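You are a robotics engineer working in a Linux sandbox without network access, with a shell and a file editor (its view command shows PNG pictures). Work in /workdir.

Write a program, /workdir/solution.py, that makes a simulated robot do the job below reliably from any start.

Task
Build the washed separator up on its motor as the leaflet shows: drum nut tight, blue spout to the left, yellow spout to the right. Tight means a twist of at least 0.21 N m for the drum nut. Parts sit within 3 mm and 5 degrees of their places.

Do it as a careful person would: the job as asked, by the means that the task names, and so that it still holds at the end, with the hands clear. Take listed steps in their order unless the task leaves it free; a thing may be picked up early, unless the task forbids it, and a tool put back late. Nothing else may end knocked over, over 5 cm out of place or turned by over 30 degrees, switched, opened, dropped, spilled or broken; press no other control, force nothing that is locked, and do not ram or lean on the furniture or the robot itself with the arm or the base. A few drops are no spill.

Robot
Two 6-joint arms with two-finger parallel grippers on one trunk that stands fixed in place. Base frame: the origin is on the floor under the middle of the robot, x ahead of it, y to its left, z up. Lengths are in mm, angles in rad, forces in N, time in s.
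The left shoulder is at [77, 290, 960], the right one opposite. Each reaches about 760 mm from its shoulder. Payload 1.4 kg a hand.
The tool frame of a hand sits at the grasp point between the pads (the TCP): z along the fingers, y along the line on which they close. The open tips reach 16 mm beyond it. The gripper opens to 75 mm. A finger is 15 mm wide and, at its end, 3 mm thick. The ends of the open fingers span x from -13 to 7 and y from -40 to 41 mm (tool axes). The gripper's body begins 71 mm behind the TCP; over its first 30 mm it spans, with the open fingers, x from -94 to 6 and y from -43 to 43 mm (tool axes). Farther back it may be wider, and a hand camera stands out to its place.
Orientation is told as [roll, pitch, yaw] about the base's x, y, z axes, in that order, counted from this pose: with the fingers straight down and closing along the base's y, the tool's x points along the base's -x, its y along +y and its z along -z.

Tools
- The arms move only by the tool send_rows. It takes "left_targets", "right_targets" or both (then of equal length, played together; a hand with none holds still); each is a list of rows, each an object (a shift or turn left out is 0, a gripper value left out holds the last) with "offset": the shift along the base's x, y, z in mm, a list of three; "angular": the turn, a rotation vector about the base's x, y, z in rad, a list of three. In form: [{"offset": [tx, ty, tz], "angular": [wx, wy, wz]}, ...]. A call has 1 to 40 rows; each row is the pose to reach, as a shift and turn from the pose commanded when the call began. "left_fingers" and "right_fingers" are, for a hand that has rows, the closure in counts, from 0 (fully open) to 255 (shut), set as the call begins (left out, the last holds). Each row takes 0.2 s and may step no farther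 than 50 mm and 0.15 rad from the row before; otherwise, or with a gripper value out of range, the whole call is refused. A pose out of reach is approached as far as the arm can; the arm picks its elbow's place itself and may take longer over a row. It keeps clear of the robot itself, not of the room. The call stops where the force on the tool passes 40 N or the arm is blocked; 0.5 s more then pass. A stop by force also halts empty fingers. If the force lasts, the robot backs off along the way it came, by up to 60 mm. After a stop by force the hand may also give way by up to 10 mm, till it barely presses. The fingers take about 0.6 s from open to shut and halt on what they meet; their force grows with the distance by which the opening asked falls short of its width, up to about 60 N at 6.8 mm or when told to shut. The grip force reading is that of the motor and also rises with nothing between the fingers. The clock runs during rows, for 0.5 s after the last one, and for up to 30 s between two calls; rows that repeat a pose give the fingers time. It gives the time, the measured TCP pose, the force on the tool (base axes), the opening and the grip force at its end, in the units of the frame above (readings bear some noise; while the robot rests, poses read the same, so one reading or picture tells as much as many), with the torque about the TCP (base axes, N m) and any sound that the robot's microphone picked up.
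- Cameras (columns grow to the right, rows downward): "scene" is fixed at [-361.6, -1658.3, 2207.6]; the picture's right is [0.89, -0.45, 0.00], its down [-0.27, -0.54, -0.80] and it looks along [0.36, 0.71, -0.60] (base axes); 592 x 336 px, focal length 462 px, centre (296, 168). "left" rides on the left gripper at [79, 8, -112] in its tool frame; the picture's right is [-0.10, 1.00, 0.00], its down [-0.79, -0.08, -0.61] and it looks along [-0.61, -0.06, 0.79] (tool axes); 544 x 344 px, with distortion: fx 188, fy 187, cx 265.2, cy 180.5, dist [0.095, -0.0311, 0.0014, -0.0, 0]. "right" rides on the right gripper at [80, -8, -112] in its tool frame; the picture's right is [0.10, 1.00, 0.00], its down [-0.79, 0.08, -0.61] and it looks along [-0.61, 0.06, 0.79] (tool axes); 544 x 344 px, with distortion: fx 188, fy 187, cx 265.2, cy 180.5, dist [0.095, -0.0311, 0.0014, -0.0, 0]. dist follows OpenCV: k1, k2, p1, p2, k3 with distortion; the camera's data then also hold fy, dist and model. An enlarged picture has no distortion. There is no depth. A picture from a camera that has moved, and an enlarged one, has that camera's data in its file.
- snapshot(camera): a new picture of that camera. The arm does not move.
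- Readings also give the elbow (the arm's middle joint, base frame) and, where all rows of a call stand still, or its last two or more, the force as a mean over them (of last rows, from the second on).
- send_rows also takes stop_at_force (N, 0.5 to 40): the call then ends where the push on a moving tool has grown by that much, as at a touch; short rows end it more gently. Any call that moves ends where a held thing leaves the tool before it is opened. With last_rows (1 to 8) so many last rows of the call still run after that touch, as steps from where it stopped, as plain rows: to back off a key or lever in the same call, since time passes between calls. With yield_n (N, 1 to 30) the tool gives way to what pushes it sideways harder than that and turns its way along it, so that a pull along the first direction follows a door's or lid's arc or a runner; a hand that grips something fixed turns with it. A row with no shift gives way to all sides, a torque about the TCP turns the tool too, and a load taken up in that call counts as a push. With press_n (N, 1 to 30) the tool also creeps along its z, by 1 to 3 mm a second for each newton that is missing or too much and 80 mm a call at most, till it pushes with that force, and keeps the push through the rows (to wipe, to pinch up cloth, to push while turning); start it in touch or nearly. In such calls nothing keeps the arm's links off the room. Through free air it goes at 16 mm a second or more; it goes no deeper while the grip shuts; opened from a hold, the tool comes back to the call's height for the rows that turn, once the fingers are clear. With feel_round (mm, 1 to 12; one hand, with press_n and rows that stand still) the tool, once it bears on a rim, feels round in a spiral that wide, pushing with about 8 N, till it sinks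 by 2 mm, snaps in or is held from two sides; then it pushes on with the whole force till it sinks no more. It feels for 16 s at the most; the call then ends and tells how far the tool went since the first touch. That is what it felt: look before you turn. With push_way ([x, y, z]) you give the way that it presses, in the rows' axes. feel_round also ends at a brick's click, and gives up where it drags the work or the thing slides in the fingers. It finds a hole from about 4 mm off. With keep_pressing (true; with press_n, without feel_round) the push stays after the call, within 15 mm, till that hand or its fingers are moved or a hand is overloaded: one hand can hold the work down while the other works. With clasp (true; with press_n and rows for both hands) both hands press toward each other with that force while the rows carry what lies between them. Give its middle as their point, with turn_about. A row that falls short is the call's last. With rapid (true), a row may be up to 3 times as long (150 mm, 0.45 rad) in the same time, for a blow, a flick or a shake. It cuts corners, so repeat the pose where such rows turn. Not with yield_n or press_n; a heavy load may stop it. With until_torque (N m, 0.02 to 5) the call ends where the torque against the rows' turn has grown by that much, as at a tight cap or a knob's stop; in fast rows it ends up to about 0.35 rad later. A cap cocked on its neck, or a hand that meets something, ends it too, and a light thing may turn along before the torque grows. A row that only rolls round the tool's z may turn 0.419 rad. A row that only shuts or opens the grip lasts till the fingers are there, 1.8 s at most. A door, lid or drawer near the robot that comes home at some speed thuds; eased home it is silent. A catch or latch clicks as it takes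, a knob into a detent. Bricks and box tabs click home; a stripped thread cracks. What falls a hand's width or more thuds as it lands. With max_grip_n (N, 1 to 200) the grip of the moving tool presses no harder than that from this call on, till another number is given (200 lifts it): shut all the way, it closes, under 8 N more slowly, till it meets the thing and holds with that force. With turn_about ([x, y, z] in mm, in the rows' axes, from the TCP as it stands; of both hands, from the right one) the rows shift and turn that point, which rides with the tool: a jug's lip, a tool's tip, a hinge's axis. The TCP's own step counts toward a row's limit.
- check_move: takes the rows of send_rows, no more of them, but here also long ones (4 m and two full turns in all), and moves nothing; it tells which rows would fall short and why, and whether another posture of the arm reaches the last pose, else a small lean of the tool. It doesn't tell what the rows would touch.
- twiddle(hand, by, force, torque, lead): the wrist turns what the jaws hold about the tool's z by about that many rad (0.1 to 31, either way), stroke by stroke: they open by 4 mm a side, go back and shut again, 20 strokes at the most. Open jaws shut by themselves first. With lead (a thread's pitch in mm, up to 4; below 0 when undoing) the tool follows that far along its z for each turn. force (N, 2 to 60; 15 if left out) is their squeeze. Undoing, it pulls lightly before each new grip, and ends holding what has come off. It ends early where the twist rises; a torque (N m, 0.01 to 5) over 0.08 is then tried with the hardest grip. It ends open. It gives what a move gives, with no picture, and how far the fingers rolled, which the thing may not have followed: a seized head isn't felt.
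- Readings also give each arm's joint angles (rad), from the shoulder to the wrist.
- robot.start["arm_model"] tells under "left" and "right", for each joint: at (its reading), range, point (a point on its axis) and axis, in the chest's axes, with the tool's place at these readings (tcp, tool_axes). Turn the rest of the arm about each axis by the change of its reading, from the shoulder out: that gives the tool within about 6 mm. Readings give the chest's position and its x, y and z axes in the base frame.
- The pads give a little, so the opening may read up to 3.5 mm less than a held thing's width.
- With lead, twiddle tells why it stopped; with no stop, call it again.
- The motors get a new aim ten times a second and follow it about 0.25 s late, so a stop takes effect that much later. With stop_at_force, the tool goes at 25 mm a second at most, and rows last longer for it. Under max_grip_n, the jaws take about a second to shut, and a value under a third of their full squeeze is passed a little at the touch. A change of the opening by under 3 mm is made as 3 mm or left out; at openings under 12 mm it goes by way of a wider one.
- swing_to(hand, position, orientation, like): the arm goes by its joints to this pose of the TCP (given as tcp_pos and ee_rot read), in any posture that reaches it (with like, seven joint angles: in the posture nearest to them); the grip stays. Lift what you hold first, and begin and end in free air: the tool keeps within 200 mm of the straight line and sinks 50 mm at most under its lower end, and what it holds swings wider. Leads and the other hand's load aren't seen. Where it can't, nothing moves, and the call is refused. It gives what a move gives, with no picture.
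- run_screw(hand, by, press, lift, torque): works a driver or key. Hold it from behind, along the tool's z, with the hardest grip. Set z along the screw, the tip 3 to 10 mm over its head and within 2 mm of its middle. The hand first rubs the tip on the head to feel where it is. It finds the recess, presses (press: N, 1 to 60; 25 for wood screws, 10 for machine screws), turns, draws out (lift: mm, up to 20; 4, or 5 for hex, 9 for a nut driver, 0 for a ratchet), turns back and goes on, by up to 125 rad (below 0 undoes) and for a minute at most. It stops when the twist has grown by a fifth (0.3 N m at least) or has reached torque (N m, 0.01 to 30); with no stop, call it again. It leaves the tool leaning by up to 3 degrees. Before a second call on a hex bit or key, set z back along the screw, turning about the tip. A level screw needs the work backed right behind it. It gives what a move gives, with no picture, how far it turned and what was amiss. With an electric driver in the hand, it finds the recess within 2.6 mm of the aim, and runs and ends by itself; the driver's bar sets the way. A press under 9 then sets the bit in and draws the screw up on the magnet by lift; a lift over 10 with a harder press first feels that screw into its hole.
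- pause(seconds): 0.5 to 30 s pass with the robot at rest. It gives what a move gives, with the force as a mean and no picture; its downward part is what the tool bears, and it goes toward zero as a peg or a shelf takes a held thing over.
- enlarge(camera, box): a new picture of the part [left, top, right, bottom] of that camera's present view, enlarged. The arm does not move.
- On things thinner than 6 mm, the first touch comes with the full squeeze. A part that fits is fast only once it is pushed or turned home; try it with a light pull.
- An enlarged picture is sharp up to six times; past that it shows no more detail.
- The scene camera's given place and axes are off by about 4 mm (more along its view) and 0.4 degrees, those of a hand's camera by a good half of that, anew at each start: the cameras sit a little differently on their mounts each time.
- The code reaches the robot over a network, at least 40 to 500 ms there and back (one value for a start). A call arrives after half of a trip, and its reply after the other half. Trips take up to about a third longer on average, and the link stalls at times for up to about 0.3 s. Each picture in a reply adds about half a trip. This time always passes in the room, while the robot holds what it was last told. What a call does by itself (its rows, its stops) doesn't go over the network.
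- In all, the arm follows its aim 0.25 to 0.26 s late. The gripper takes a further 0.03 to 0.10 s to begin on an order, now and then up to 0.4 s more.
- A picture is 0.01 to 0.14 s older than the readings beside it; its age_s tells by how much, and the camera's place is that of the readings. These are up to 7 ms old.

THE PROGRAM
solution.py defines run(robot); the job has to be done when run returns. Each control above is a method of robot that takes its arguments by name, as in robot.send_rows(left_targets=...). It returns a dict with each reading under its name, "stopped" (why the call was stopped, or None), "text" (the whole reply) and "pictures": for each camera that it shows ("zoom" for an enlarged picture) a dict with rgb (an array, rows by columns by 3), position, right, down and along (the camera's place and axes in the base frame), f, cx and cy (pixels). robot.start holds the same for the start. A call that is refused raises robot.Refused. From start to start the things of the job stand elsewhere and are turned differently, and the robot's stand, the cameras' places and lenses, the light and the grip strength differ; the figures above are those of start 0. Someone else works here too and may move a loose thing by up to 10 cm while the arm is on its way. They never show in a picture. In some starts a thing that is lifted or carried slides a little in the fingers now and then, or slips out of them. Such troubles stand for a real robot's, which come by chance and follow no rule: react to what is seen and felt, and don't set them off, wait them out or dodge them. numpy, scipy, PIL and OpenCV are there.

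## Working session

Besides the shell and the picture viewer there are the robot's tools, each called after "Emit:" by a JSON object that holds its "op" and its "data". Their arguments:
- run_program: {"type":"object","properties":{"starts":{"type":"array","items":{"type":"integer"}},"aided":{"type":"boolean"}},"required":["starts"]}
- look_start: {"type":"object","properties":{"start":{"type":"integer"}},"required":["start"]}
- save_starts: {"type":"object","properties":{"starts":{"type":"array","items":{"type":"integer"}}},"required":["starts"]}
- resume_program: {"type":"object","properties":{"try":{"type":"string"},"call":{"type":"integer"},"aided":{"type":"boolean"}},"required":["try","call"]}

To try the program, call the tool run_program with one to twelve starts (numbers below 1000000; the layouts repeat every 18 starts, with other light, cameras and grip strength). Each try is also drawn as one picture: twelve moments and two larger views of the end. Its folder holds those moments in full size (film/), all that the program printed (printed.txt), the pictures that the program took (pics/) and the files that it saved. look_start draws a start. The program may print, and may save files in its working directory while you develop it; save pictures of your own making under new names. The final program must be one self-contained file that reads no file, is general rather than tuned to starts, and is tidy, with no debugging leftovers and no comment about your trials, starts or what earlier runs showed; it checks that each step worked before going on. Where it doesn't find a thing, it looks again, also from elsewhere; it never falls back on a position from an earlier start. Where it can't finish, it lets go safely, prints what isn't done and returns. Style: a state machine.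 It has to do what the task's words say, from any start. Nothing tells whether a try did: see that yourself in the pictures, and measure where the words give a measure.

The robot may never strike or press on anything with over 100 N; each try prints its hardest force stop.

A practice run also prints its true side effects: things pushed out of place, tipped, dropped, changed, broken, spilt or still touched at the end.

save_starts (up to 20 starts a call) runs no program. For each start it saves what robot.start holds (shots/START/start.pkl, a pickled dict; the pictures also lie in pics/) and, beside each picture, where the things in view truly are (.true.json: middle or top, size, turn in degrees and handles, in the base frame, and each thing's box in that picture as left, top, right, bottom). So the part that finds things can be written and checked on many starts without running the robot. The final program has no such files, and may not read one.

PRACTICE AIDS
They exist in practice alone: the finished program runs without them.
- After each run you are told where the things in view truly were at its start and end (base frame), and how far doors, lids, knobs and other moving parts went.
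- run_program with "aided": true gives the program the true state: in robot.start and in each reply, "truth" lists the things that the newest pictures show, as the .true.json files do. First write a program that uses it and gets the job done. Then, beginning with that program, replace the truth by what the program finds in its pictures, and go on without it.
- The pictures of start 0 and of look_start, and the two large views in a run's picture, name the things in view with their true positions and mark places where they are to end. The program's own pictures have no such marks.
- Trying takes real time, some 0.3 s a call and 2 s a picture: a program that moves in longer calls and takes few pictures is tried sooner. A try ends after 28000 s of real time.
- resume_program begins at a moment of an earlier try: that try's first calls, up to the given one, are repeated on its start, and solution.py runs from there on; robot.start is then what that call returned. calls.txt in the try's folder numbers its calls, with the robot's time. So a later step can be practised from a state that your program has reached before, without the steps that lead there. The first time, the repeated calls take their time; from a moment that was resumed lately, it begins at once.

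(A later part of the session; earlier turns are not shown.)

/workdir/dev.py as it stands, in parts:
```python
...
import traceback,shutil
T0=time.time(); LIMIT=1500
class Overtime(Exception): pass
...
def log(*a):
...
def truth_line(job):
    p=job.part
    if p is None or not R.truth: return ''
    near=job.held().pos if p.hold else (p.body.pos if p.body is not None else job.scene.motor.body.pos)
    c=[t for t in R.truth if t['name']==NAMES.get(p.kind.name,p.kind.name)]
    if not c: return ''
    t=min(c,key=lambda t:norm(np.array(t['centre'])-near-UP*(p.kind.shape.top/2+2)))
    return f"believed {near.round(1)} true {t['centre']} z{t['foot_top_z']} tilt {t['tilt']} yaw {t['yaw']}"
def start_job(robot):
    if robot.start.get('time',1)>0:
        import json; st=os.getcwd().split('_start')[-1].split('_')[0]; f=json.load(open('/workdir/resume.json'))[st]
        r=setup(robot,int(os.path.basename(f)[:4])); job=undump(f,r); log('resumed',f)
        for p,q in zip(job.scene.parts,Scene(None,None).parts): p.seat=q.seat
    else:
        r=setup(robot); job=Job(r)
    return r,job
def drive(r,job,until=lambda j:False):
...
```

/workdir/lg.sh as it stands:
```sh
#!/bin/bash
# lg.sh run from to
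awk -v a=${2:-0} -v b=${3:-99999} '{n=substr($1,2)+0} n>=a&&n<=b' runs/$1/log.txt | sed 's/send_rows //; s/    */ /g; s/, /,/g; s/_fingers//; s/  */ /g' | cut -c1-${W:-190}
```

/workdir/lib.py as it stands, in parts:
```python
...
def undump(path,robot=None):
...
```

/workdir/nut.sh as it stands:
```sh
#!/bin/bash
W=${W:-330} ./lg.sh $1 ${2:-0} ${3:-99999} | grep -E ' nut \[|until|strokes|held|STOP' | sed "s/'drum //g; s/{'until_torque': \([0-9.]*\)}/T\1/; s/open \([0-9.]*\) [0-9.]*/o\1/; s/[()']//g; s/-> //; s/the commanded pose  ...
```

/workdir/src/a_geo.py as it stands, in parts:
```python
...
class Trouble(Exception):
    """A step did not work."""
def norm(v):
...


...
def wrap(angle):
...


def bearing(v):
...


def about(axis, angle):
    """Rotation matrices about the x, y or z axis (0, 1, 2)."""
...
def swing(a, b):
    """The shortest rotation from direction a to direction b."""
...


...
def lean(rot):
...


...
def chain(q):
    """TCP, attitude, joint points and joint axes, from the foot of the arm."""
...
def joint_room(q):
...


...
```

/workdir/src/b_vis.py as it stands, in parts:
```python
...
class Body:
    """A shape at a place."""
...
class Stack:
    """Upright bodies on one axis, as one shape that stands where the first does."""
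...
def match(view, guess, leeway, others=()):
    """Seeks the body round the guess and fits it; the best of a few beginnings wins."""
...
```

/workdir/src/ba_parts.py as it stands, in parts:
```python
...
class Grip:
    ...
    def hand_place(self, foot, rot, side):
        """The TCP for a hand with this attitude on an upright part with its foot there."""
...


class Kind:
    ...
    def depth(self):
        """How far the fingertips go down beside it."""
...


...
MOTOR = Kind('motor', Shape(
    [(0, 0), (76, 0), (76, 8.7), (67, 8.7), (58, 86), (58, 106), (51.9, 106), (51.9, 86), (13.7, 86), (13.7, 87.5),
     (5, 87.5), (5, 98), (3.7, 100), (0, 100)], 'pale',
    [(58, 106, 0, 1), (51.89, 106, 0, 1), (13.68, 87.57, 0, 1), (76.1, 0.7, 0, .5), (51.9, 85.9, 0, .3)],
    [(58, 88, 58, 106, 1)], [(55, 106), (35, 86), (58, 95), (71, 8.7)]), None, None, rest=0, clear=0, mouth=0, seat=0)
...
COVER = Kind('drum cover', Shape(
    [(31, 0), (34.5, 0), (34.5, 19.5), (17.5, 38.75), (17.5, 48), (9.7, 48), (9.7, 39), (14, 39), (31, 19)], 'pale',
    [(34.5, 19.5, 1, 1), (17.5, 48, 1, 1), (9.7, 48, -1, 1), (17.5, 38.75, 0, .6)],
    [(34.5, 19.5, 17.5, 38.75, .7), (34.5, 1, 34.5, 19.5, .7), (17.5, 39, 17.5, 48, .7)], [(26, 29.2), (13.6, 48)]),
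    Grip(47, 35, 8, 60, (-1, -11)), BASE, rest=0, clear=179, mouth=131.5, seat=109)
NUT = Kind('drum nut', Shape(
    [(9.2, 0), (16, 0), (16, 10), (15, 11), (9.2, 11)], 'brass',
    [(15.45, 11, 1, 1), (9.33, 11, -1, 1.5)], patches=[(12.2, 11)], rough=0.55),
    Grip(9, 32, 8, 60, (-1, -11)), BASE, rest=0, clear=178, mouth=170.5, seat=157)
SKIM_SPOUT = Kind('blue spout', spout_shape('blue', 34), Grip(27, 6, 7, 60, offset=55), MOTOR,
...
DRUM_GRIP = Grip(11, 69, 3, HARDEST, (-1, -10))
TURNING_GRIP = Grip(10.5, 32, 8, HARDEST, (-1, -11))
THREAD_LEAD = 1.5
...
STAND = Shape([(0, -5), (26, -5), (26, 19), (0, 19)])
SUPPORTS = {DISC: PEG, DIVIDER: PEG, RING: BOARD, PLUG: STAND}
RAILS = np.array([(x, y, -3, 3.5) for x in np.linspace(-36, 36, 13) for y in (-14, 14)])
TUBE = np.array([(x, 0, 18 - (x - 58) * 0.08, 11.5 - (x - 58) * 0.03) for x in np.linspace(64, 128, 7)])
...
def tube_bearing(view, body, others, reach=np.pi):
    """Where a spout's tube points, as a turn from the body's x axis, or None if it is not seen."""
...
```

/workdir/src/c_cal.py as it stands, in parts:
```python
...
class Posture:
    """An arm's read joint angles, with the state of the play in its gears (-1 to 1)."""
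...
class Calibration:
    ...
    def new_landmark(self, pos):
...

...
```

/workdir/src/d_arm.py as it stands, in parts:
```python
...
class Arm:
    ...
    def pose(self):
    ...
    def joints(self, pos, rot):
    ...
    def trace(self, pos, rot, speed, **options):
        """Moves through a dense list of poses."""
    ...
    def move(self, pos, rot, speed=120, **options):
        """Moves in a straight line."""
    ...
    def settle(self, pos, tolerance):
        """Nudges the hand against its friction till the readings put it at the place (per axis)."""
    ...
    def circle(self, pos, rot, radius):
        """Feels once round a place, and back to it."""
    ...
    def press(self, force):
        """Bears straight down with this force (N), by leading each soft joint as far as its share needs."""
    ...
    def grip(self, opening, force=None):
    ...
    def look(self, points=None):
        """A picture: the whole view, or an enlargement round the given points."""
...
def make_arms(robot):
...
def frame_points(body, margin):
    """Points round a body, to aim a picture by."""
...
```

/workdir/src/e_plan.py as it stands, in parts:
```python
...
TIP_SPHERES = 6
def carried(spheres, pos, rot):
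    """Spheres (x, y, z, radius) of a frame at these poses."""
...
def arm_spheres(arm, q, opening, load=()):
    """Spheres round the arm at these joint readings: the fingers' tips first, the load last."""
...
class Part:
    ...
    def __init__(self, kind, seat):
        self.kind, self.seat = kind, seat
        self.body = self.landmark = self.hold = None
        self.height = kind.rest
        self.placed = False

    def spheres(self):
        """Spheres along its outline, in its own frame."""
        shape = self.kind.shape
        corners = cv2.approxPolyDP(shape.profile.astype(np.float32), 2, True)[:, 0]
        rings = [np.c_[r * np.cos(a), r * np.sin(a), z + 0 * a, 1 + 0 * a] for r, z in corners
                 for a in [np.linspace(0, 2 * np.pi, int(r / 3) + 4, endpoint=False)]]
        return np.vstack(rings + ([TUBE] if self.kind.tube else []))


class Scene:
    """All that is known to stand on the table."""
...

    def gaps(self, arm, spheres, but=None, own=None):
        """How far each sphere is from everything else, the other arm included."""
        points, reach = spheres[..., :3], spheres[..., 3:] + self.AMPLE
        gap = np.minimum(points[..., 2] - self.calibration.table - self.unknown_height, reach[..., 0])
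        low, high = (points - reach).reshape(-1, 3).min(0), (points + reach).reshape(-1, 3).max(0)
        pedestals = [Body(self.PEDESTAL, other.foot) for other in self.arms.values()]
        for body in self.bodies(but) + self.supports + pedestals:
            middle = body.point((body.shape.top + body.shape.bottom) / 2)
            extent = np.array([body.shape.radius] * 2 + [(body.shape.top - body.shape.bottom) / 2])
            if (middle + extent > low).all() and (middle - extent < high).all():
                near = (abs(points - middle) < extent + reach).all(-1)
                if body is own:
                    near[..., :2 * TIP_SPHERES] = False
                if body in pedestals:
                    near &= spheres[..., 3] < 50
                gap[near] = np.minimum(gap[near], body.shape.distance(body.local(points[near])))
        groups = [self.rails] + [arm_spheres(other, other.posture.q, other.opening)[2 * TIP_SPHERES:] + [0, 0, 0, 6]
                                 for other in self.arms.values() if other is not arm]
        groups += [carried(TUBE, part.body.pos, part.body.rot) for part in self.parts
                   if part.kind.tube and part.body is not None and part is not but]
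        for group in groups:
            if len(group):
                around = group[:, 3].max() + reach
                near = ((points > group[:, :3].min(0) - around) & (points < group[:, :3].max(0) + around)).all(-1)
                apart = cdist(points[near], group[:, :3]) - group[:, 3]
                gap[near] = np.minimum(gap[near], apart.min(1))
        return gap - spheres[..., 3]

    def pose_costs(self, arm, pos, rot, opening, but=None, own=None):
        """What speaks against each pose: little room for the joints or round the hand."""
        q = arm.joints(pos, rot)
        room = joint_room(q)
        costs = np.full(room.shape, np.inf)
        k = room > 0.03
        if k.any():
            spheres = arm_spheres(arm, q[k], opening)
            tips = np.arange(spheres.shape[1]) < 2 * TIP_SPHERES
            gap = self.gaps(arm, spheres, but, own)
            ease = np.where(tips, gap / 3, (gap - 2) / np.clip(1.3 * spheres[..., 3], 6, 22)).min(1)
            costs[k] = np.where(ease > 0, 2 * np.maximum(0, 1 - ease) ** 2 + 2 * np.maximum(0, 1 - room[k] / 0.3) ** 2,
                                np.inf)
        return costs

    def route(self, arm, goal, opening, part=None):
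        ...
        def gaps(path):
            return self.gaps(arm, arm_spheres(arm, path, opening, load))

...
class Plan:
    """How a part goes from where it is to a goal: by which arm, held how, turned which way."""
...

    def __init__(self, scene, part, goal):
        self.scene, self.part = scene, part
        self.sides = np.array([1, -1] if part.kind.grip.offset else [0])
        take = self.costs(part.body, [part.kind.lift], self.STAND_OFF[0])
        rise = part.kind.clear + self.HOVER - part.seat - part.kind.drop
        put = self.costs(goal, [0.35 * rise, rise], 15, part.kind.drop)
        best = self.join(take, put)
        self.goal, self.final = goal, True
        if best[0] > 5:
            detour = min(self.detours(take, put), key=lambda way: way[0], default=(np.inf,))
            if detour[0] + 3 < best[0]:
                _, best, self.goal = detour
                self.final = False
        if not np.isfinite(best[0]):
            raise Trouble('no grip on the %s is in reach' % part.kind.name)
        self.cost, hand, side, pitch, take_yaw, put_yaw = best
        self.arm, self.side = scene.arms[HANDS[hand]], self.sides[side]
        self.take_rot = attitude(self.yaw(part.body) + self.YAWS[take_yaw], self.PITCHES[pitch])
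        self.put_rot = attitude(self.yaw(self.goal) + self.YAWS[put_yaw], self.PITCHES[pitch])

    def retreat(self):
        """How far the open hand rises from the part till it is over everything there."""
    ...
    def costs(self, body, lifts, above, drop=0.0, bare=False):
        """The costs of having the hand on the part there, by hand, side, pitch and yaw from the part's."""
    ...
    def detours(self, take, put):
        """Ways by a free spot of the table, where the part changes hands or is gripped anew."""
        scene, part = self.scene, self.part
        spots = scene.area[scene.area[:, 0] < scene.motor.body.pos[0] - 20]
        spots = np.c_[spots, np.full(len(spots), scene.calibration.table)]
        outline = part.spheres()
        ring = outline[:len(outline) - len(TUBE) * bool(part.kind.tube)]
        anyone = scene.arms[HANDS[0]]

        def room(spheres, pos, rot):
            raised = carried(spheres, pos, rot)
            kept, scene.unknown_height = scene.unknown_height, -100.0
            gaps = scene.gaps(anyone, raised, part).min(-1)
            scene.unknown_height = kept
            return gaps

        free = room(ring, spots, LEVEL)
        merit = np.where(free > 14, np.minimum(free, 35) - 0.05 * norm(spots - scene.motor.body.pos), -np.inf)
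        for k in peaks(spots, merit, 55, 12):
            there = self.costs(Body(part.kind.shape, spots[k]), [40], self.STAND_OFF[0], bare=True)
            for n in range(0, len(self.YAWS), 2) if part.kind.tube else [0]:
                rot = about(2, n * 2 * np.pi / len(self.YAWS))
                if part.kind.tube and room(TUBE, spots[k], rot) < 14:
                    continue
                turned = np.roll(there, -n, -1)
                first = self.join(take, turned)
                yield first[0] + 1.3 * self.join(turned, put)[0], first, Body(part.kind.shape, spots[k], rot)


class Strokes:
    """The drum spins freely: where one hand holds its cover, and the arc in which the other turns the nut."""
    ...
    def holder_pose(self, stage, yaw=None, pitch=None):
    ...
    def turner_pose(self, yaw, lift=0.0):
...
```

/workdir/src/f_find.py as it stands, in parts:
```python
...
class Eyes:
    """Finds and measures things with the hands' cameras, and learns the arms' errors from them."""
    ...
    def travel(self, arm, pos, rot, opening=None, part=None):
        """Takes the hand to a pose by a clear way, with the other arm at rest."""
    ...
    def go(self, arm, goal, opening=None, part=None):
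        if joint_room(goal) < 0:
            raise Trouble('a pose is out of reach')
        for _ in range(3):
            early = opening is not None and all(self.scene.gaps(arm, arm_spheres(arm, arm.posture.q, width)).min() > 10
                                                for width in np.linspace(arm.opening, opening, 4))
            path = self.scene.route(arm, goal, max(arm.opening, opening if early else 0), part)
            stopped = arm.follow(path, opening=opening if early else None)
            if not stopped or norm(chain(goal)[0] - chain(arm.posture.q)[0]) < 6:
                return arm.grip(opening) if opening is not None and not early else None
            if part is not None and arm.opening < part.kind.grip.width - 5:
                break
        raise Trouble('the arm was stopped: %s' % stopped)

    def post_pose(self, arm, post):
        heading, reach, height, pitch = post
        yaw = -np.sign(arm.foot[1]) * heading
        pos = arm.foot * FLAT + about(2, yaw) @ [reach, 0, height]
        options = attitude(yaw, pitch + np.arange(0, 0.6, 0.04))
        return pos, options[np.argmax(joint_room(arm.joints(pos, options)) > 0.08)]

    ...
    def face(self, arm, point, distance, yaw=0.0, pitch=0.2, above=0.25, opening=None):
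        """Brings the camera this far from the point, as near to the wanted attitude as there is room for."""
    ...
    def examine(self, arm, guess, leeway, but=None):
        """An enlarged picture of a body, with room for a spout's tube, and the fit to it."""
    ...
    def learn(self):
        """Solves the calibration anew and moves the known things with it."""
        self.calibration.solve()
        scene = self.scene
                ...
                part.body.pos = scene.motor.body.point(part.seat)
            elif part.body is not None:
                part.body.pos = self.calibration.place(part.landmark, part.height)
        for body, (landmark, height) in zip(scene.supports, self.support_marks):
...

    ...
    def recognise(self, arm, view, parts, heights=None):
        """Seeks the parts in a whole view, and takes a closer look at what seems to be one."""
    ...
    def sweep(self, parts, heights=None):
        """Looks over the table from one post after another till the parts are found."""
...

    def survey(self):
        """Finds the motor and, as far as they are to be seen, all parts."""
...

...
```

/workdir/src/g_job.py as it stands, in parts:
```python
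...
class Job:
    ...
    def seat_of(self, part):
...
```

```bash
cd /workdir; ./nut.sh 026_start4 | cut -c1-250; W=200 ./lg.sh 026_start4 500 | grep -v -E '\] [lr] [0-9]+ ->' | tail -60
```

```text
[471 0s] nut [-0.13 2.23 -0.06] [base,-136.0,817.0,0,cover,-173.0,839.0,0,nut,112.0,888.0,0]
[473 766s] r 17 T0.2 [543.6,-197.7,907.0] F [0.5,-0.6,-0.3] M [0.11,0.01,-0.05] o30.9 | O,[540.8,-196.5,843.3],[-0.4,-0.2,0.5],[-0.07,-0.07,0.05] STOP stopped in row 13 right hand: the torque grew by the amount asked;  stopped in row 13 right hand: t
[477 772s] nut [-0.22 1.13 -0.16] [base,-136.0,817.0,0,cover,-173.0,839.0,0,nut,33.0,887.0,0]
[479 778s] r 29 T0.42 [546.8,-196.3,907.6] F [0.0,-0.2,-0.9] M [0.08,0.03,-0.08] o29.7 | O,[540.8,-196.9,843.6],[0.5,-0.9,0.7],[-0.05,-0.02,0.06] STOP stopped in row 10 right hand: the torque grew by the amount asked;  stopped in row 10 right hand: t
[483 783s] nut [-0.82 1.2 0.09] [base,-136.0,817.0,0,cover,-173.0,839.0,0,nut,11.0,887.0,0]
[486 787s] r 29 T0.42 [546.1,-198.3,908.1] F [-1.8,0.5,-1.6] M [-0.01,-0.04,-0.1] o30.0 | O,[540.5,-196.8,843.5],[-0.3,-1.2,0.6],[0.01,-0.02,0.04] STOP stopped in row 3 right hand: the torque grew by the amount asked;  stopped in row 3 right hand: th
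[490 791s] nut [-0.56 0.56 0.42] [base,-137.0,817.0,0,cover,-173.0,839.0,0,nut,7.0,887.0,0]
[500 814s] fit SKIM_SPOUT sup 0.98 col 0.86 n 348 at [384.7 25.7 729.9] d [-2.6 -0.3 -0.1] tilt [ 0.1 -0.1] sd [0.07 0.13 0.11]
[502 816s] fit SKIM_SPOUT sup 0.97 col 0.68 n 321 at [384.5 24.9 729.5] d [-0.2 -0.8 -0.4] tilt [ 0.2 -0.1] sd [0.07 0.15 0.09]
[502 816s] == grasp blue spout believed [384.5 24.9 729.5] true [376.0,63.0,747.0] z[730.0,764.0] tilt 0 yaw 106.0
[508 824s] l 1 {'max_grip_n': 60,'left': 255} -> [415.1,72.9,760.8] F [-1.1,-0.5,0.2] M [0.01,-0.04,0.0] open 5.4 54.4 
[509 826s] == carry blue spout believed [385.3 24.7 756.5] true [376.0,64.0,774.0] z[756.0,792.0] tilt 1 yaw 104.0
[510 828s] == align blue spout believed [ 368.4 -198.6 768.5] true [360.0,-159.0,783.0] z[764.0,802.0] tilt 1 yaw 103.0
[511 828s] fit SKIM_SPOUT sup 0.97 col 0.50 n 283 at [ 367.6 -197.5 769. ] d [-1.1 0.2 1.2] tilt [ 1.3 -0.2] sd [0.05 0.2 0.11]
[511 828s] == insert blue spout believed [ 367.6 -197.5 769. ] true [361.0,-158.0,783.0] z[764.0,802.0] tilt 1 yaw 103.0
[519 838s] at mouth [ 0.16 -0.94 0.36]
[520 840s] inserted -2.0 [ 1.41 -2.79 6.37]
[521 843s] felt -2.0 [ 2.32 -2.95 5.98]
[522 847s] felt -2.0 [ 1.23 -0.8 6.02]
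[523 851s] felt -2.0 [ 2.28 -0.63 5.73]
[524 854s] felt -2.0 [ 2.38 -1.49 5.82]
[524 854s] == recover blue spout believed [ 372.3 -201.4 733.8] true [366.0,-161.0,747.0] z[730.0,765.0] tilt 0 yaw 103.0
```

```bash
cd /workdir && W=200 ./lg.sh 026_start4 490 500; ls runs/026_start4/s; cat > p4.py <<'EOF'
exec(open('/workdir/lib.py').read())
job=undump(glob.glob('runs/026_start4/s/*choose_nut*')[0]); sc=job.scene; p=sc.parts[11]
for rest in (0,1):
    if rest:
        for a in sc.arms.values(): a.posture=Posture(a.joints(*job.eyes.post_pose(a,job.eyes.REST)))
    pl=Plan(sc,p,job.seat_of(p)); print(pl.arm.name,pl.final,pl.cost)
EOF
python3 p4.py
```

```text
[490 791s] fit NUT sup 0.79 col 1.00 n 134 at [ 545.5 -200. 886.2] d [ 0.3 -0.7 0.4] tilt [-1.1 -2.3] sd [0.16 1.29 0.77]
[490 791s] fit STACK sup 0.58 col 0.66 n 527 at [ 546. -200.4 728.7] d [ 1.4 -0.2 -1.5] tilt [ 0. -0.1] sd [0.17 0.3 0.11]
[490 791s] nut [-0.56 0.56 0.42] [('drum base',-137.0,817.0,0),('drum cover',-173.0,839.0,0),('drum nut',7.0,887.0,0)]
[490 791s] == leave_drum drum nut believed [ 545.5 -200. 886.2] true [544.0,-200.0,893.0] z[887.0,898.0] tilt 0 yaw 7.0
[491 793s] r 1 {'right': 92} -> [546.6,-199.0,909.1] F [-1.8,-0.4,0.5] M [0.0,-0.04,0.02] open 48.0 0.1 ('| O',[539.5,-196.4,841.1],[-0.2,0.4,4.2],[-0.03,0.05,0.01]) 
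[492 795s] r 5 -> [547.1,-197.8,937.7] F [0.4,-0.5,-0.4] M [-0.03,-0.01,0.05] open 48.0 0.0 ('| O',[539.5,-196.4,841.1],[0.2,0.3,3.9],[-0.06,0.02,0.02]) 
[493 800s] r 21 -> [307.3,-472.1,1030.3] F [0.5,-0.4,0.2] M [-0.03,0.03,-0.03] open 48.0 0.0 ('| O',[539.5,-196.4,841.1],[0.0,0.7,4.9],[-0.08,0.06,-0.02]) 
[494 801s] l 5 -> [540.6,-196.6,843.0] F [-0.4,0.3,-0.5] M [-0.04,0.05,-0.02] open 67.8 32.1 
[495 802s] l 1 {'left': 0} -> [540.6,-196.6,843.1] F [0.1,0.8,0.0] M [0.01,-0.04,0.01] open 75.0 0.2 
[496 804s] l 6 -> [541.2,-194.0,862.5] F [0.8,-1.2,-0.7] M [-0.02,0.02,0.03] open 75.0 0.0 
[497 806s] l 7 -> [526.2,-175.1,891.0] F [0.4,-0.1,-0.5] M [0.04,-0.02,0.02] open 75.0 0.1 
[497 806s] == choose drum nut believed [ 544.6 -200.2 887.2] true [545.0,-200.0,893.0] z[887.0,898.0] tilt 0 yaw 7.0
[497 806s] plan blue spout left 1 (-37,28) (-37,28) 1.2 VIA [ 370. -200. 730.]
[497 806s] == approach blue spout believed [387.3 26. 730. ] true [376.0,63.0,747.0] z[730.0,764.0] tilt 0 yaw 106.0
[498 812s] l 11 -> [418.0,77.4,819.3] F [0.3,-0.8,-1.0] M [0.0,0.0,-0.02] open 75.0 0.1 
[499 814s] l 1 {'left': 187} -> [417.5,78.9,818.7] F [-0.9,-0.1,0.0] M [-0.01,0.01,-0.02] open 20.1 0.1 
[500 814s] fit SKIM_SPOUT sup 0.98 col 0.86 n 348 at [384.7 25.7 729.9] d [-2.6 -0.3 -0.1] tilt [ 0.1 -0.1] sd [0.07 0.13 0.11]
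0477_turn_nut_nut.pkl
0483_turn_nut_nut.pkl
0490_leave_drum_nut.pkl
0497_approach_spout.pkl
0497_choose_nut.pkl
0502_grasp_spout.pkl
0509_carry_spout.pkl
0510_align_spout.pkl
0511_insert_spout.pkl
0524_None_spout.pkl
0524_recover_spout.pkl
left False 1.2293872959700445
right True 0.7908023260795662
```

```bash
cd /workdir && python3 - <<'EOF'
s=open('src/e_plan.py').read()
s=s.replace('''    def gaps(self, arm, spheres, but=None, own=None):
        """How far each sphere is from everything else, the other arm included."""''','''    def gaps(self, spheres, other=None, but=None, own=None):
        """How far each sphere is from the things on the table and from the other arm, if that is given."""''')
s=s.replace("pedestals = [Body(self.PEDESTAL, other.foot) for other in self.arms.values()]","pedestals = [Body(self.PEDESTAL, arm.foot) for arm in self.arms.values()]")
s=s.replace('''        groups = [self.rails] + [arm_spheres(other, other.posture.q, other.opening)[2 * TIP_SPHERES:] + [0, 0, 0, 6]
                                 for other in self.arms.values() if other is not arm]
''','''        groups = [self.rails]
        if other is not None:
            groups.append(arm_spheres(other, other.posture.q, other.opening)[2 * TIP_SPHERES:] + [0, 0, 0, 6])
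''')
s=s.replace("gap = self.gaps(arm, spheres, but, own)","gap = self.gaps(spheres, None, but, own)")
s=s.replace("return self.gaps(arm, arm_spheres(arm, path, opening, load))","return self.gaps(arm_spheres(arm, path, opening, load), arm.other)")
s=s.replace("        anyone = scene.arms[HANDS[0]]\n","").replace("scene.gaps(anyone, raised, part)","scene.gaps(raised, None, part)")
s=s.replace("""        self.placed = False
""","""        self.last_seen = None
        self.placed = False
        self.troubles = 0
""")
s=s.replace('''    def __init__(self, scene, part, goal):
        self.scene, self.part = scene, part''','''    def __init__(self, scene, part, goal):
        self.scene, self.part = scene, part''')
s=s.replace('''        take = self.costs(part.body, [part.kind.lift], self.STAND_OFF[0])''','''        on_axis = norm((part.body.pos - goal.pos) * FLAT) < 30
        self.lift = goal.pos[2] - part.seat + part.kind.clear + self.HOVER - part.body.pos[2] if on_axis else part.kind.lift
        take = self.costs(part.body, [self.lift], self.STAND_OFF[0])''')
open('src/e_plan.py','w').write(s)

s=open('src/f_find.py').read()
s=s.replace("self.scene.gaps(arm, arm_spheres(arm, arm.posture.q, width)).min() > 10","self.scene.gaps(arm_spheres(arm, arm.posture.q, width)).min() > 10")
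s=s.replace("            elif part.body is not None:\n                part.body.pos = self.calibration.place","            elif part.body is not None and part.landmark is not None:\n                part.body.pos = self.calibration.place")
s=s.replace('''    def survey(self):''','''    def search(self, part):
        """Looks for a part round the place where it was last, then all over the table."""
        heights = list(dict.fromkeys([0, part.kind.rest, BOARD_TOP]))
        if part.last_seen is not None:
            point = part.last_seen * FLAT + self.calibration.table * UP
            arm = min(self.arms.values(), key=lambda arm: norm(point - arm.foot))
            for yaw in (0, 0.6, -0.6):
                if part.body is None:
                    self.face(arm, point, 320, yaw, 0.1, 0.3, Arm.WIDEST)
                    self.recognise(arm, arm.look(), [part], heights)
        self.sweep([part], heights)

    def survey(self):''')
open('src/f_find.py','w').write(s)
s=open('src/ba_parts.py').read()
s=s.replace("SUPPORTS = {","BOARD_TOP = 9.0\nSUPPORTS = {")
open('src/ba_parts.py','w').write(s)
EOF
cat > src/g_job.py <<'EOF'


# ---------------------------------------------------------------- the job

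class Job:
    """The state machine. Each state is a method that returns the name of the next one."""
    MOST_STEPS = 500
    MOST_TROUBLES = 6
    BEARING = 4.5
    TWISTS = (0.2, 0.42, 0.42)

    def __init__(self, robot):
        self.robot = robot
        self.calibration, self.arms = make_arms(robot)
        self.scene = Scene(self.calibration, self.arms)
        self.eyes = Eyes(self.scene)
        self.state, self.steps = 'survey', 0
        self.part = self.scene.motor
        self.plan = self.arm = self.goal = self.strokes = None

    def step(self):
        self.steps += 1
        try:
            self.state = getattr(self, self.state)()
        except (Trouble, self.robot.Refused) as trouble:
            print('Trouble in state %s: %s' % (self.state, trouble))
            log('TROUBLE', trouble)
            self.part.troubles += 1
            self.state = 'recover' if self.part.troubles < self.MOST_TROUBLES else 'give_up'
        if self.state and self.steps > self.MOST_STEPS:
            self.state = 'give_up'

    # ------------------------------------------------------------ helpers

    def seat_of(self, part):
        motor = self.scene.motor.body
        return Body(part.kind.shape, motor.point(part.seat), motor.rot @ about(2, part.kind.tube or 0))

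    def held(self):
        """Where the part in the hand is now."""
        pos, rot = self.arm.pose()
        return Body(self.part.kind.shape, pos + rot @ self.part.hold[0], rot @ self.part.hold[1])

    def note_hold(self, body):
        pos, rot = self.arm.pose()
        self.part.hold = rot.T @ (body.pos - pos), rot.T @ body.rot

    def holding(self):
        width = self.part.kind.grip.width
        return max(width - 5, 0.8) < self.arm.opening < width + 3

    def check_hold(self):
        if not self.holding():
            raise Trouble('the %s is not in the hand' % self.part.kind.name)

    def hand_for(self, lift, rot):
        """The hand's pose, near this attitude, that holds the part upright so high over its goal."""
        offset, turned = self.part.hold
        rot = swing(rot @ turned[:, 2], UP) @ rot
        if self.part.kind.tube:
            rot = about(2, bearing(self.goal.rot[:, 0]) - bearing(rot @ turned[:, 0])) @ rot
        return self.goal.pos + lift * UP - rot @ offset, rot

    def over_motor(self, pos):
        return norm((pos - self.scene.motor.body.pos) * FLAT) < 45

    def fit_stack(self, view, others, leeway=3.0):
        bodies = [self.scene.motor.body] + [part.body for part in self.scene.parts if part.placed]
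        return match(view, Body(Stack(bodies), bodies[0].pos), (leeway, leeway, leeway, 0.002 * leeway), others)

    def stack_points(self):
        """Points round the top of what is built so far, to aim a picture by."""
        wide = [part for part in [self.scene.motor] + self.scene.parts if part.kind.shape.radius > 50
                and (part.placed or part.kind is MOTOR)]
        return frame_points(wide[-1].body, 6)[:24]

    # ------------------------------------------------------------ finding and taking a part

    def survey(self):
        self.eyes.survey()
        return 'choose'

    def choose(self):
        self.eyes.learn()
        waiting = [part for part in self.scene.parts if not part.placed]
        if not waiting:
            return 'finish'
        self.part, self.arm = waiting[0], None
        if self.part.body is None:
            return 'search'
        self.plan = Plan(self.scene, self.part, self.seat_of(self.part))
        self.arm, self.goal = self.plan.arm, self.plan.goal
        return 'approach'

    def search(self):
        self.eyes.search(self.part)
        if self.part.body is None:
            raise Trouble('the %s is not to be seen' % self.part.kind.name)
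        return 'choose'

    def approach(self):
        """Comes down over the part in stages, and makes sure at each that it is still there."""
        arm, part, kind, rot = self.arm, self.part, self.part.kind, self.plan.take_rot
        for stage, above in enumerate(Plan.STAND_OFF):
            pos = kind.grip.hand_place(part.body.pos, rot, self.plan.side) + (kind.depth() + above) * UP
            if stage:
                arm.move(pos, rot, 90)
            else:
                self.eyes.travel(arm, pos, rot, kind.grip.opening)
            view, fit = self.eyes.examine(arm, part.body, (2.5, 2.5, 1.5, 0.015) if stage else (5, 5, 2.5, 0.02), part)
            if fit.support < 0.55:
                part.forget(part.body.pos)
                raise Trouble('the %s is not where it was' % kind.name)
            if not stage and part.landmark is not None and norm(fit.pos - part.body.pos) < 8:
                self.calibration.add(arm.name, view, fit, part.landmark, part.height)
            part.body.pos = fit.pos
            turned = tube_bearing(view, part.body, self.scene.bodies(part), 0.5) if kind.tube else None
            part.body.rot = part.body.rot @ about(2, turned or 0)
        return 'grasp'

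    def grasp(self):
        arm, part, kind, rot = self.arm, self.part, self.part.kind, self.plan.take_rot
        pos = kind.grip.hand_place(part.body.pos, rot, self.plan.side)
        if arm.move(pos, rot, 40):
            raise Trouble('the hand met something on its way to the %s' % kind.name)
        arm.settle(pos, (1.5, 1.5, 1.2))
        arm.grip(0, kind.grip.force)
        self.check_hold()
        self.note_hold(part.body)
        part.forget(part.body.pos)
        arm.move(pos + self.plan.lift * UP, rot, 50)
        self.check_hold()
        return 'carry'

    # ------------------------------------------------------------ putting it in its place

    def carry(self):
        kind = self.part.kind
        lift = kind.clear + Plan.HOVER - self.part.seat if self.plan.final else 35
        self.eyes.travel(self.arm, *self.hand_for(lift, self.plan.put_rot), part=self.part)
        self.check_hold()
        return 'align'

    def align(self):
        """Measures, in one picture, how the part sits in the hand and where its seat is."""
        arm, part, kind = self.arm, self.part, self.part.kind
        points = [frame_points(self.held(), 10)] + [self.stack_points()] * self.plan.final
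        if kind.tube:
            points.append(carried(TUBE, self.held().pos, self.held().rot)[:, :3])
        view = arm.look(np.vstack(points))
        fit = match(view, self.held(), (2.5, 2.5, 2.5, 0.06))
        if fit.support < 0.5:
            raise Trouble('the %s is not to be seen in the hand' % kind.name)
        turned = tube_bearing(view, fit, [], 0.5) if kind.tube else None
        log('   tube', turned and turned / DEG)
        fit.rot = fit.rot @ about(2, turned or 0)
        self.note_hold(fit)
        if self.plan.final:
            stack = self.fit_stack(view, [fit])
            if stack.support < 0.5:
                raise Trouble('the separator does not look as it should')
            self.goal.pos = stack.point(kind.mouth) + (part.seat - kind.mouth) * UP
        return 'insert' if self.plan.final else 'set_down'

    def insert(self):
        arm, part, kind = self.arm, self.part, self.part.kind
        rot = self.hand_for(0, self.plan.put_rot)[1]
        mouth = kind.mouth - part.seat
        for lift, tolerance in ((kind.clear - part.seat, (2.5, 2.5, 3)), (mouth + 6, (1, 1, 2.5))):
            pos, rot = self.hand_for(lift, rot)
            arm.move(pos, rot, 60)
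            arm.settle(pos, tolerance)
            self.check_hold()
        log('   at mouth', arm.pose()[0] - pos)
        for lift in sorted({max(mouth - 8, kind.drop - 2), kind.drop - 2}, reverse=True):
            pos, rot = self.hand_for(lift, rot)
            arm.move(pos, rot, 30)
            log('   inserted', lift, arm.pose()[0] - pos)
            for radius in (2.5, 4.5, 7, 9):
                if (arm.pose()[0] - pos)[2] > 4.5:
                    arm.circle(pos, rot, radius)
                    log('   felt', lift, arm.pose()[0] - pos)
            self.check_hold()
            if (arm.pose()[0] - pos)[2] > 4.5:
                raise Trouble('the %s does not go home' % kind.name)
        return 'release'

    def set_down(self):
        pos, rot = self.hand_for(8, self.plan.put_rot)
        self.arm.move(pos, rot, 60)
        self.arm.move(pos - 12 * UP, rot, 20)
        return 'release'

    def release(self):
        arm, part, kind = self.arm, self.part, self.part.kind
        arm.grip(kind.grip.opening)
        part.hold, part.body = None, self.goal
        pos, rot = arm.pose()
        arm.move(pos + self.plan.retreat() * UP, rot, 60)
        return 'check'

    def check(self):
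        """Sees whether the part sits where it should; if not, it is taken again from where it is."""
        arm, part, kind = self.arm, self.part, self.part.kind
        seat = part.seat + (kind is NUT) * NUT.drop
        if self.plan.final:
            part.body.pos = self.goal.pos + (seat - part.seat) * UP
        points = [frame_points(part.body, 10)] + [self.stack_points()] * self.plan.final
        if kind.tube:
            points.append(carried(TUBE, part.body.pos, part.body.rot)[:, :3])
        view = arm.look(np.vstack(points))
        fit = match(view, part.body, (2, 2, 2.5, 0.03), self.scene.bodies(part))
        if fit.support < 0.45:
            part.forget(part.body.pos)
            raise Trouble('the %s is not in its place' % kind.name)
        turned = tube_bearing(view, fit, self.scene.bodies(part), 0.5) if kind.tube else None
        part.body = Body(kind.shape, fit.pos, part.body.rot @ about(2, turned or 0))
        if not self.plan.final:
            part.height, part.landmark = 0, self.calibration.new_landmark(fit.pos)
            return 'choose'
        miss = fit.pos - self.fit_stack(view, [fit]).point(seat)
        log('   sits', kind.name, miss, round(lean(fit.rot) / DEG, 1), turned and round(turned / DEG, 1))
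        if kind is NUT:
            return 'hold_drum'
        part.body, part.placed = self.seat_of(part), True
        return 'choose'

    # ------------------------------------------------------------ tightening the nut

    def hold_drum(self):
        """One hand takes the drum by its cover, the other comes over the nut."""
        cover = next(part for part in self.scene.parts if part.kind is COVER)
        strokes = Strokes(self.scene, cover, self.part)
        log('   strokes', strokes.holder.name, np.array([strokes.hold_yaw, strokes.hold_pitch, strokes.pitch, strokes.start, strokes.end]) / DEG)
        holder, self.arm = strokes.holder, strokes.turner
        self.eyes.travel(holder, *strokes.holder_pose(2), Arm.WIDEST)
        self.strokes = strokes
        for stage in (1, 0):
            view = holder.look(np.vstack([frame_points(cover.body, 25), frame_points(self.part.body, 10)]))
            stack = self.fit_stack(view, [self.part.body], 4)
            if stack.support < 0.5:
                raise Trouble('the drum does not look as it should')
            cover.body.pos = stack.point(cover.seat)
            pos, rot = strokes.holder_pose(stage)
            holder.move(pos, rot, 30)
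            holder.settle(pos, (1.5, 1.5, 2))
        holder.grip(0, DRUM_GRIP.force)
        if abs(holder.opening - DRUM_GRIP.width + 1) > 3:
            raise Trouble('the drum is not in the hand')
        holder.press(self.BEARING)
        self.eyes.go(self.arm, self.arm.joints(*strokes.turner_pose(strokes.start, 28)), TURNING_GRIP.opening)
        self.sight_nut()
        self.arm.move(*strokes.turner_pose(strokes.start), 40)
        self.turned, self.twists, self.misses = 0.0, list(self.TWISTS), 0
        return 'turn_nut'

    def sight_nut(self):
        """Finds the nut's seat anew with the turning hand's camera, and tells how high over it the nut is."""
        nut, strokes = self.part, self.strokes
        view = self.arm.look(np.vstack([frame_points(nut.body, 10), self.stack_points()]))
        fit, stack = match(view, nut.body, (2.5, 2.5, 4, 0.03)), self.fit_stack(view, [nut.body], 2)
        log('   nut', fit.pos - stack.point(nut.seat), [(t['name'], t['yaw'], t['foot_top_z'][0], t['tilt']) for t in self.robot.truth or [] if t['name'] in ('drum base', 'drum cover', 'drum nut')])
        if fit.support < 0.5:
            raise Trouble('the drum nut is not to be seen on the drum')
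        if stack.support > 0.45:
            strokes.seat = stack.point(nut.seat)
        nut.body.pos, strokes.seat[:2] = fit.pos, fit.pos[:2]
        return fit.pos[2] - strokes.seat[2]

    def turn_nut(self):
        """One stroke. The twists are asked for in turn, and each counts when the stroke ends on it."""
        arm, strokes = self.arm, self.strokes
        running = len(self.twists) == len(self.TWISTS)
        arm.settle(strokes.turner_pose(strokes.start)[0], (3, 3, 1.5))
        arm.grip(0, TURNING_GRIP.force)
        on_nut, stopped = -3.5 < arm.opening - TURNING_GRIP.width < -0.4, None
        if on_nut:
            yaws = np.linspace(strokes.start, strokes.end, 50)
            stopped = arm.trace(*strokes.turner_pose(yaws, -0.5), 200, pace=1.12 if running else 0.6,
                                until_torque=self.twists[0])
            on_nut = -3.5 < arm.opening - TURNING_GRIP.width < -0.4
        too_low = arm.opening > TURNING_GRIP.width - 1
        arm.grip(TURNING_GRIP.opening)
        strokes.holder.press(self.BEARING)
        reached = strokes.start - wrap(strokes.start - bearing(arm.pose()[1][:, 1]) + np.pi / 2)
        self.turned += strokes.start - reached
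        self.part.body.pos[2] = max(self.part.body.pos[2] - (strokes.start - reached) / (2 * np.pi) * THREAD_LEAD,
                                    strokes.seat[2])
        arm.trace(*strokes.turner_pose(np.linspace(reached, strokes.start, 50)), 200, pace=1.12)
        if not on_nut:
            self.misses += 1
            strokes.seat[2] += 1.5 if too_low else -1.5
        elif stopped and 'torque' in stopped:
            if running and self.sight_nut() > 3.5:
                self.misses += 1
            else:
                self.twists.pop(0)
        elif not running:
            self.twists = [0.8 * twist for twist in self.twists]
        if not self.twists:
            return 'leave_drum'
        if self.misses > 5 or self.turned > 2 * np.pi * 15 / THREAD_LEAD or self.twists[-1] < 0.24:
            raise Trouble('the drum nut does not get tight')
        return 'turn_nut'

    def leave_drum(self):
        self.let_drum_go()
        self.part.body, self.part.placed = self.seat_of(self.part), True
        return 'choose'

    def let_drum_go(self):
        strokes, self.strokes = self.strokes, None
        holder, turner = strokes.holder, strokes.turner
        pos, rot = turner.pose()
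        if norm(pos - strokes.seat) < 40:
            turner.grip(TURNING_GRIP.opening)
            turner.move(pos + 28 * UP, rot, 50)
        self.eyes.rest(turner)
        holder.press(0)
        holder.grip(Arm.WIDEST)
        for stage in (1, 2):
            holder.move(*strokes.holder_pose(stage), 40)

    # ------------------------------------------------------------ setbacks and the end

    def recover(self):
        """Gets the hands free after a setback, and picks the job up where it stands."""
        arm, part = self.arm, self.part
        if part.kind is MOTOR:
            return 'survey'
        if self.strokes:
            self.let_drum_go()
            return 'hold_drum'
        if arm is None:
            return 'choose'
        if part.hold is not None:
            pos = self.held().pos
            if self.holding():
                clear = self.calibration.table + (part.kind.clear + Plan.HOVER if self.over_motor(pos) else 60)
                self.eyes.rise(arm, clear - pos[2])
                return 'carry'
            part.hold = None
            if self.over_motor(pos) and self.plan.final:
                return 'release'
            part.forget(pos)
        elif arm.opening < part.kind.grip.opening - 3:
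            arm.grip(part.kind.grip.opening)
        self.eyes.rise(arm, part.kind.depth() + 20)
        return 'choose'

    def give_up(self):
        return None

    def finish(self):
        for arm in self.arms.values():
            self.eyes.rest(arm)
        return None
EOF
python3 - <<'EOF'
s=open('/workdir/src/e_plan.py').read()
s=s.replace('''    def spheres(self):
        """Spheres along its outline''','''    def forget(self, pos):
        self.body, self.landmark, self.last_seen = None, None, pos

    def spheres(self):
        """Spheres along its outline''')
open('/workdir/src/e_plan.py','w').write(s)
s=open('/workdir/src/f_find.py').read()
s=s.replace('''    def post_pose(self''','''    def rise(self, arm, height):
        """Takes the hand straight up, by as much of this height as is in reach."""
        pos, rot = arm.pose()
        heights = np.linspace(0, max(height, 0), 12)
        heights = heights[np.cumprod(joint_room(arm.joints(pos + heights[:, None] * UP, rot)) > 0) > 0]
        if len(heights) and heights[-1] > 2:
            arm.move(pos + heights[-1] * UP, rot, 50)

    def post_pose(self''')
open('/workdir/src/f_find.py','w').write(s)
s=open('/workdir/src/ba_parts.py').read()
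s=s.replace("clear=178, mouth=170.5, seat=157)","clear=178, mouth=170.5, seat=157, drop=9)")
open('/workdir/src/ba_parts.py','w').write(s)
s=open('/workdir/dev.py').read()
s=s.replace("LIMIT=1500","LIMIT=3000")
s=s.replace("        for p,q in zip(job.scene.parts,Scene(None,None).parts): p.seat=q.seat\n","""        for p,q in zip(job.scene.parts,Scene(None,None).parts):
            p.seat=q.seat
            for k,v in q.__dict__.items(): p.__dict__.setdefault(k,v)
""")
s=s.replace("    if p is None or not R.truth: return ''","    if p is None or not R.truth or p.kind is MOTOR: return ''")
open('/workdir/dev.py','w').write(s)
EOF
cat > solution.py <<'EOF'
exec(open('/workdir/dev.py').read())
def run(robot):
    r,job=start_job(robot)
    L,Rr=job.arms.values(); L.other,Rr.other=Rr,L
    for a in (L,Rr): a.push=np.zeros(6)
    h=job.strokes.holder; c=h.commanded
    tcp, _, points, axes = chain(h.posture.q)
    h.push=np.array([axis @ np.cross(tcp - point, -4.5 * UP) for point, axis in zip(points, axes)]) / 1000/h.STIFFNESS; h.trim=h.trim-h.push
    job.strokes.seat=job.scene.motor.body.point(157); job.twists=list(job.TWISTS); job.misses=0; job.turned=0; job.sight_nut()
    job.MOST_TROUBLES=2
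    drive(r,job)
EOF
python3 p4.py
```

```text
right True 0.7908023260795662
right True 0.7908023260795662
```

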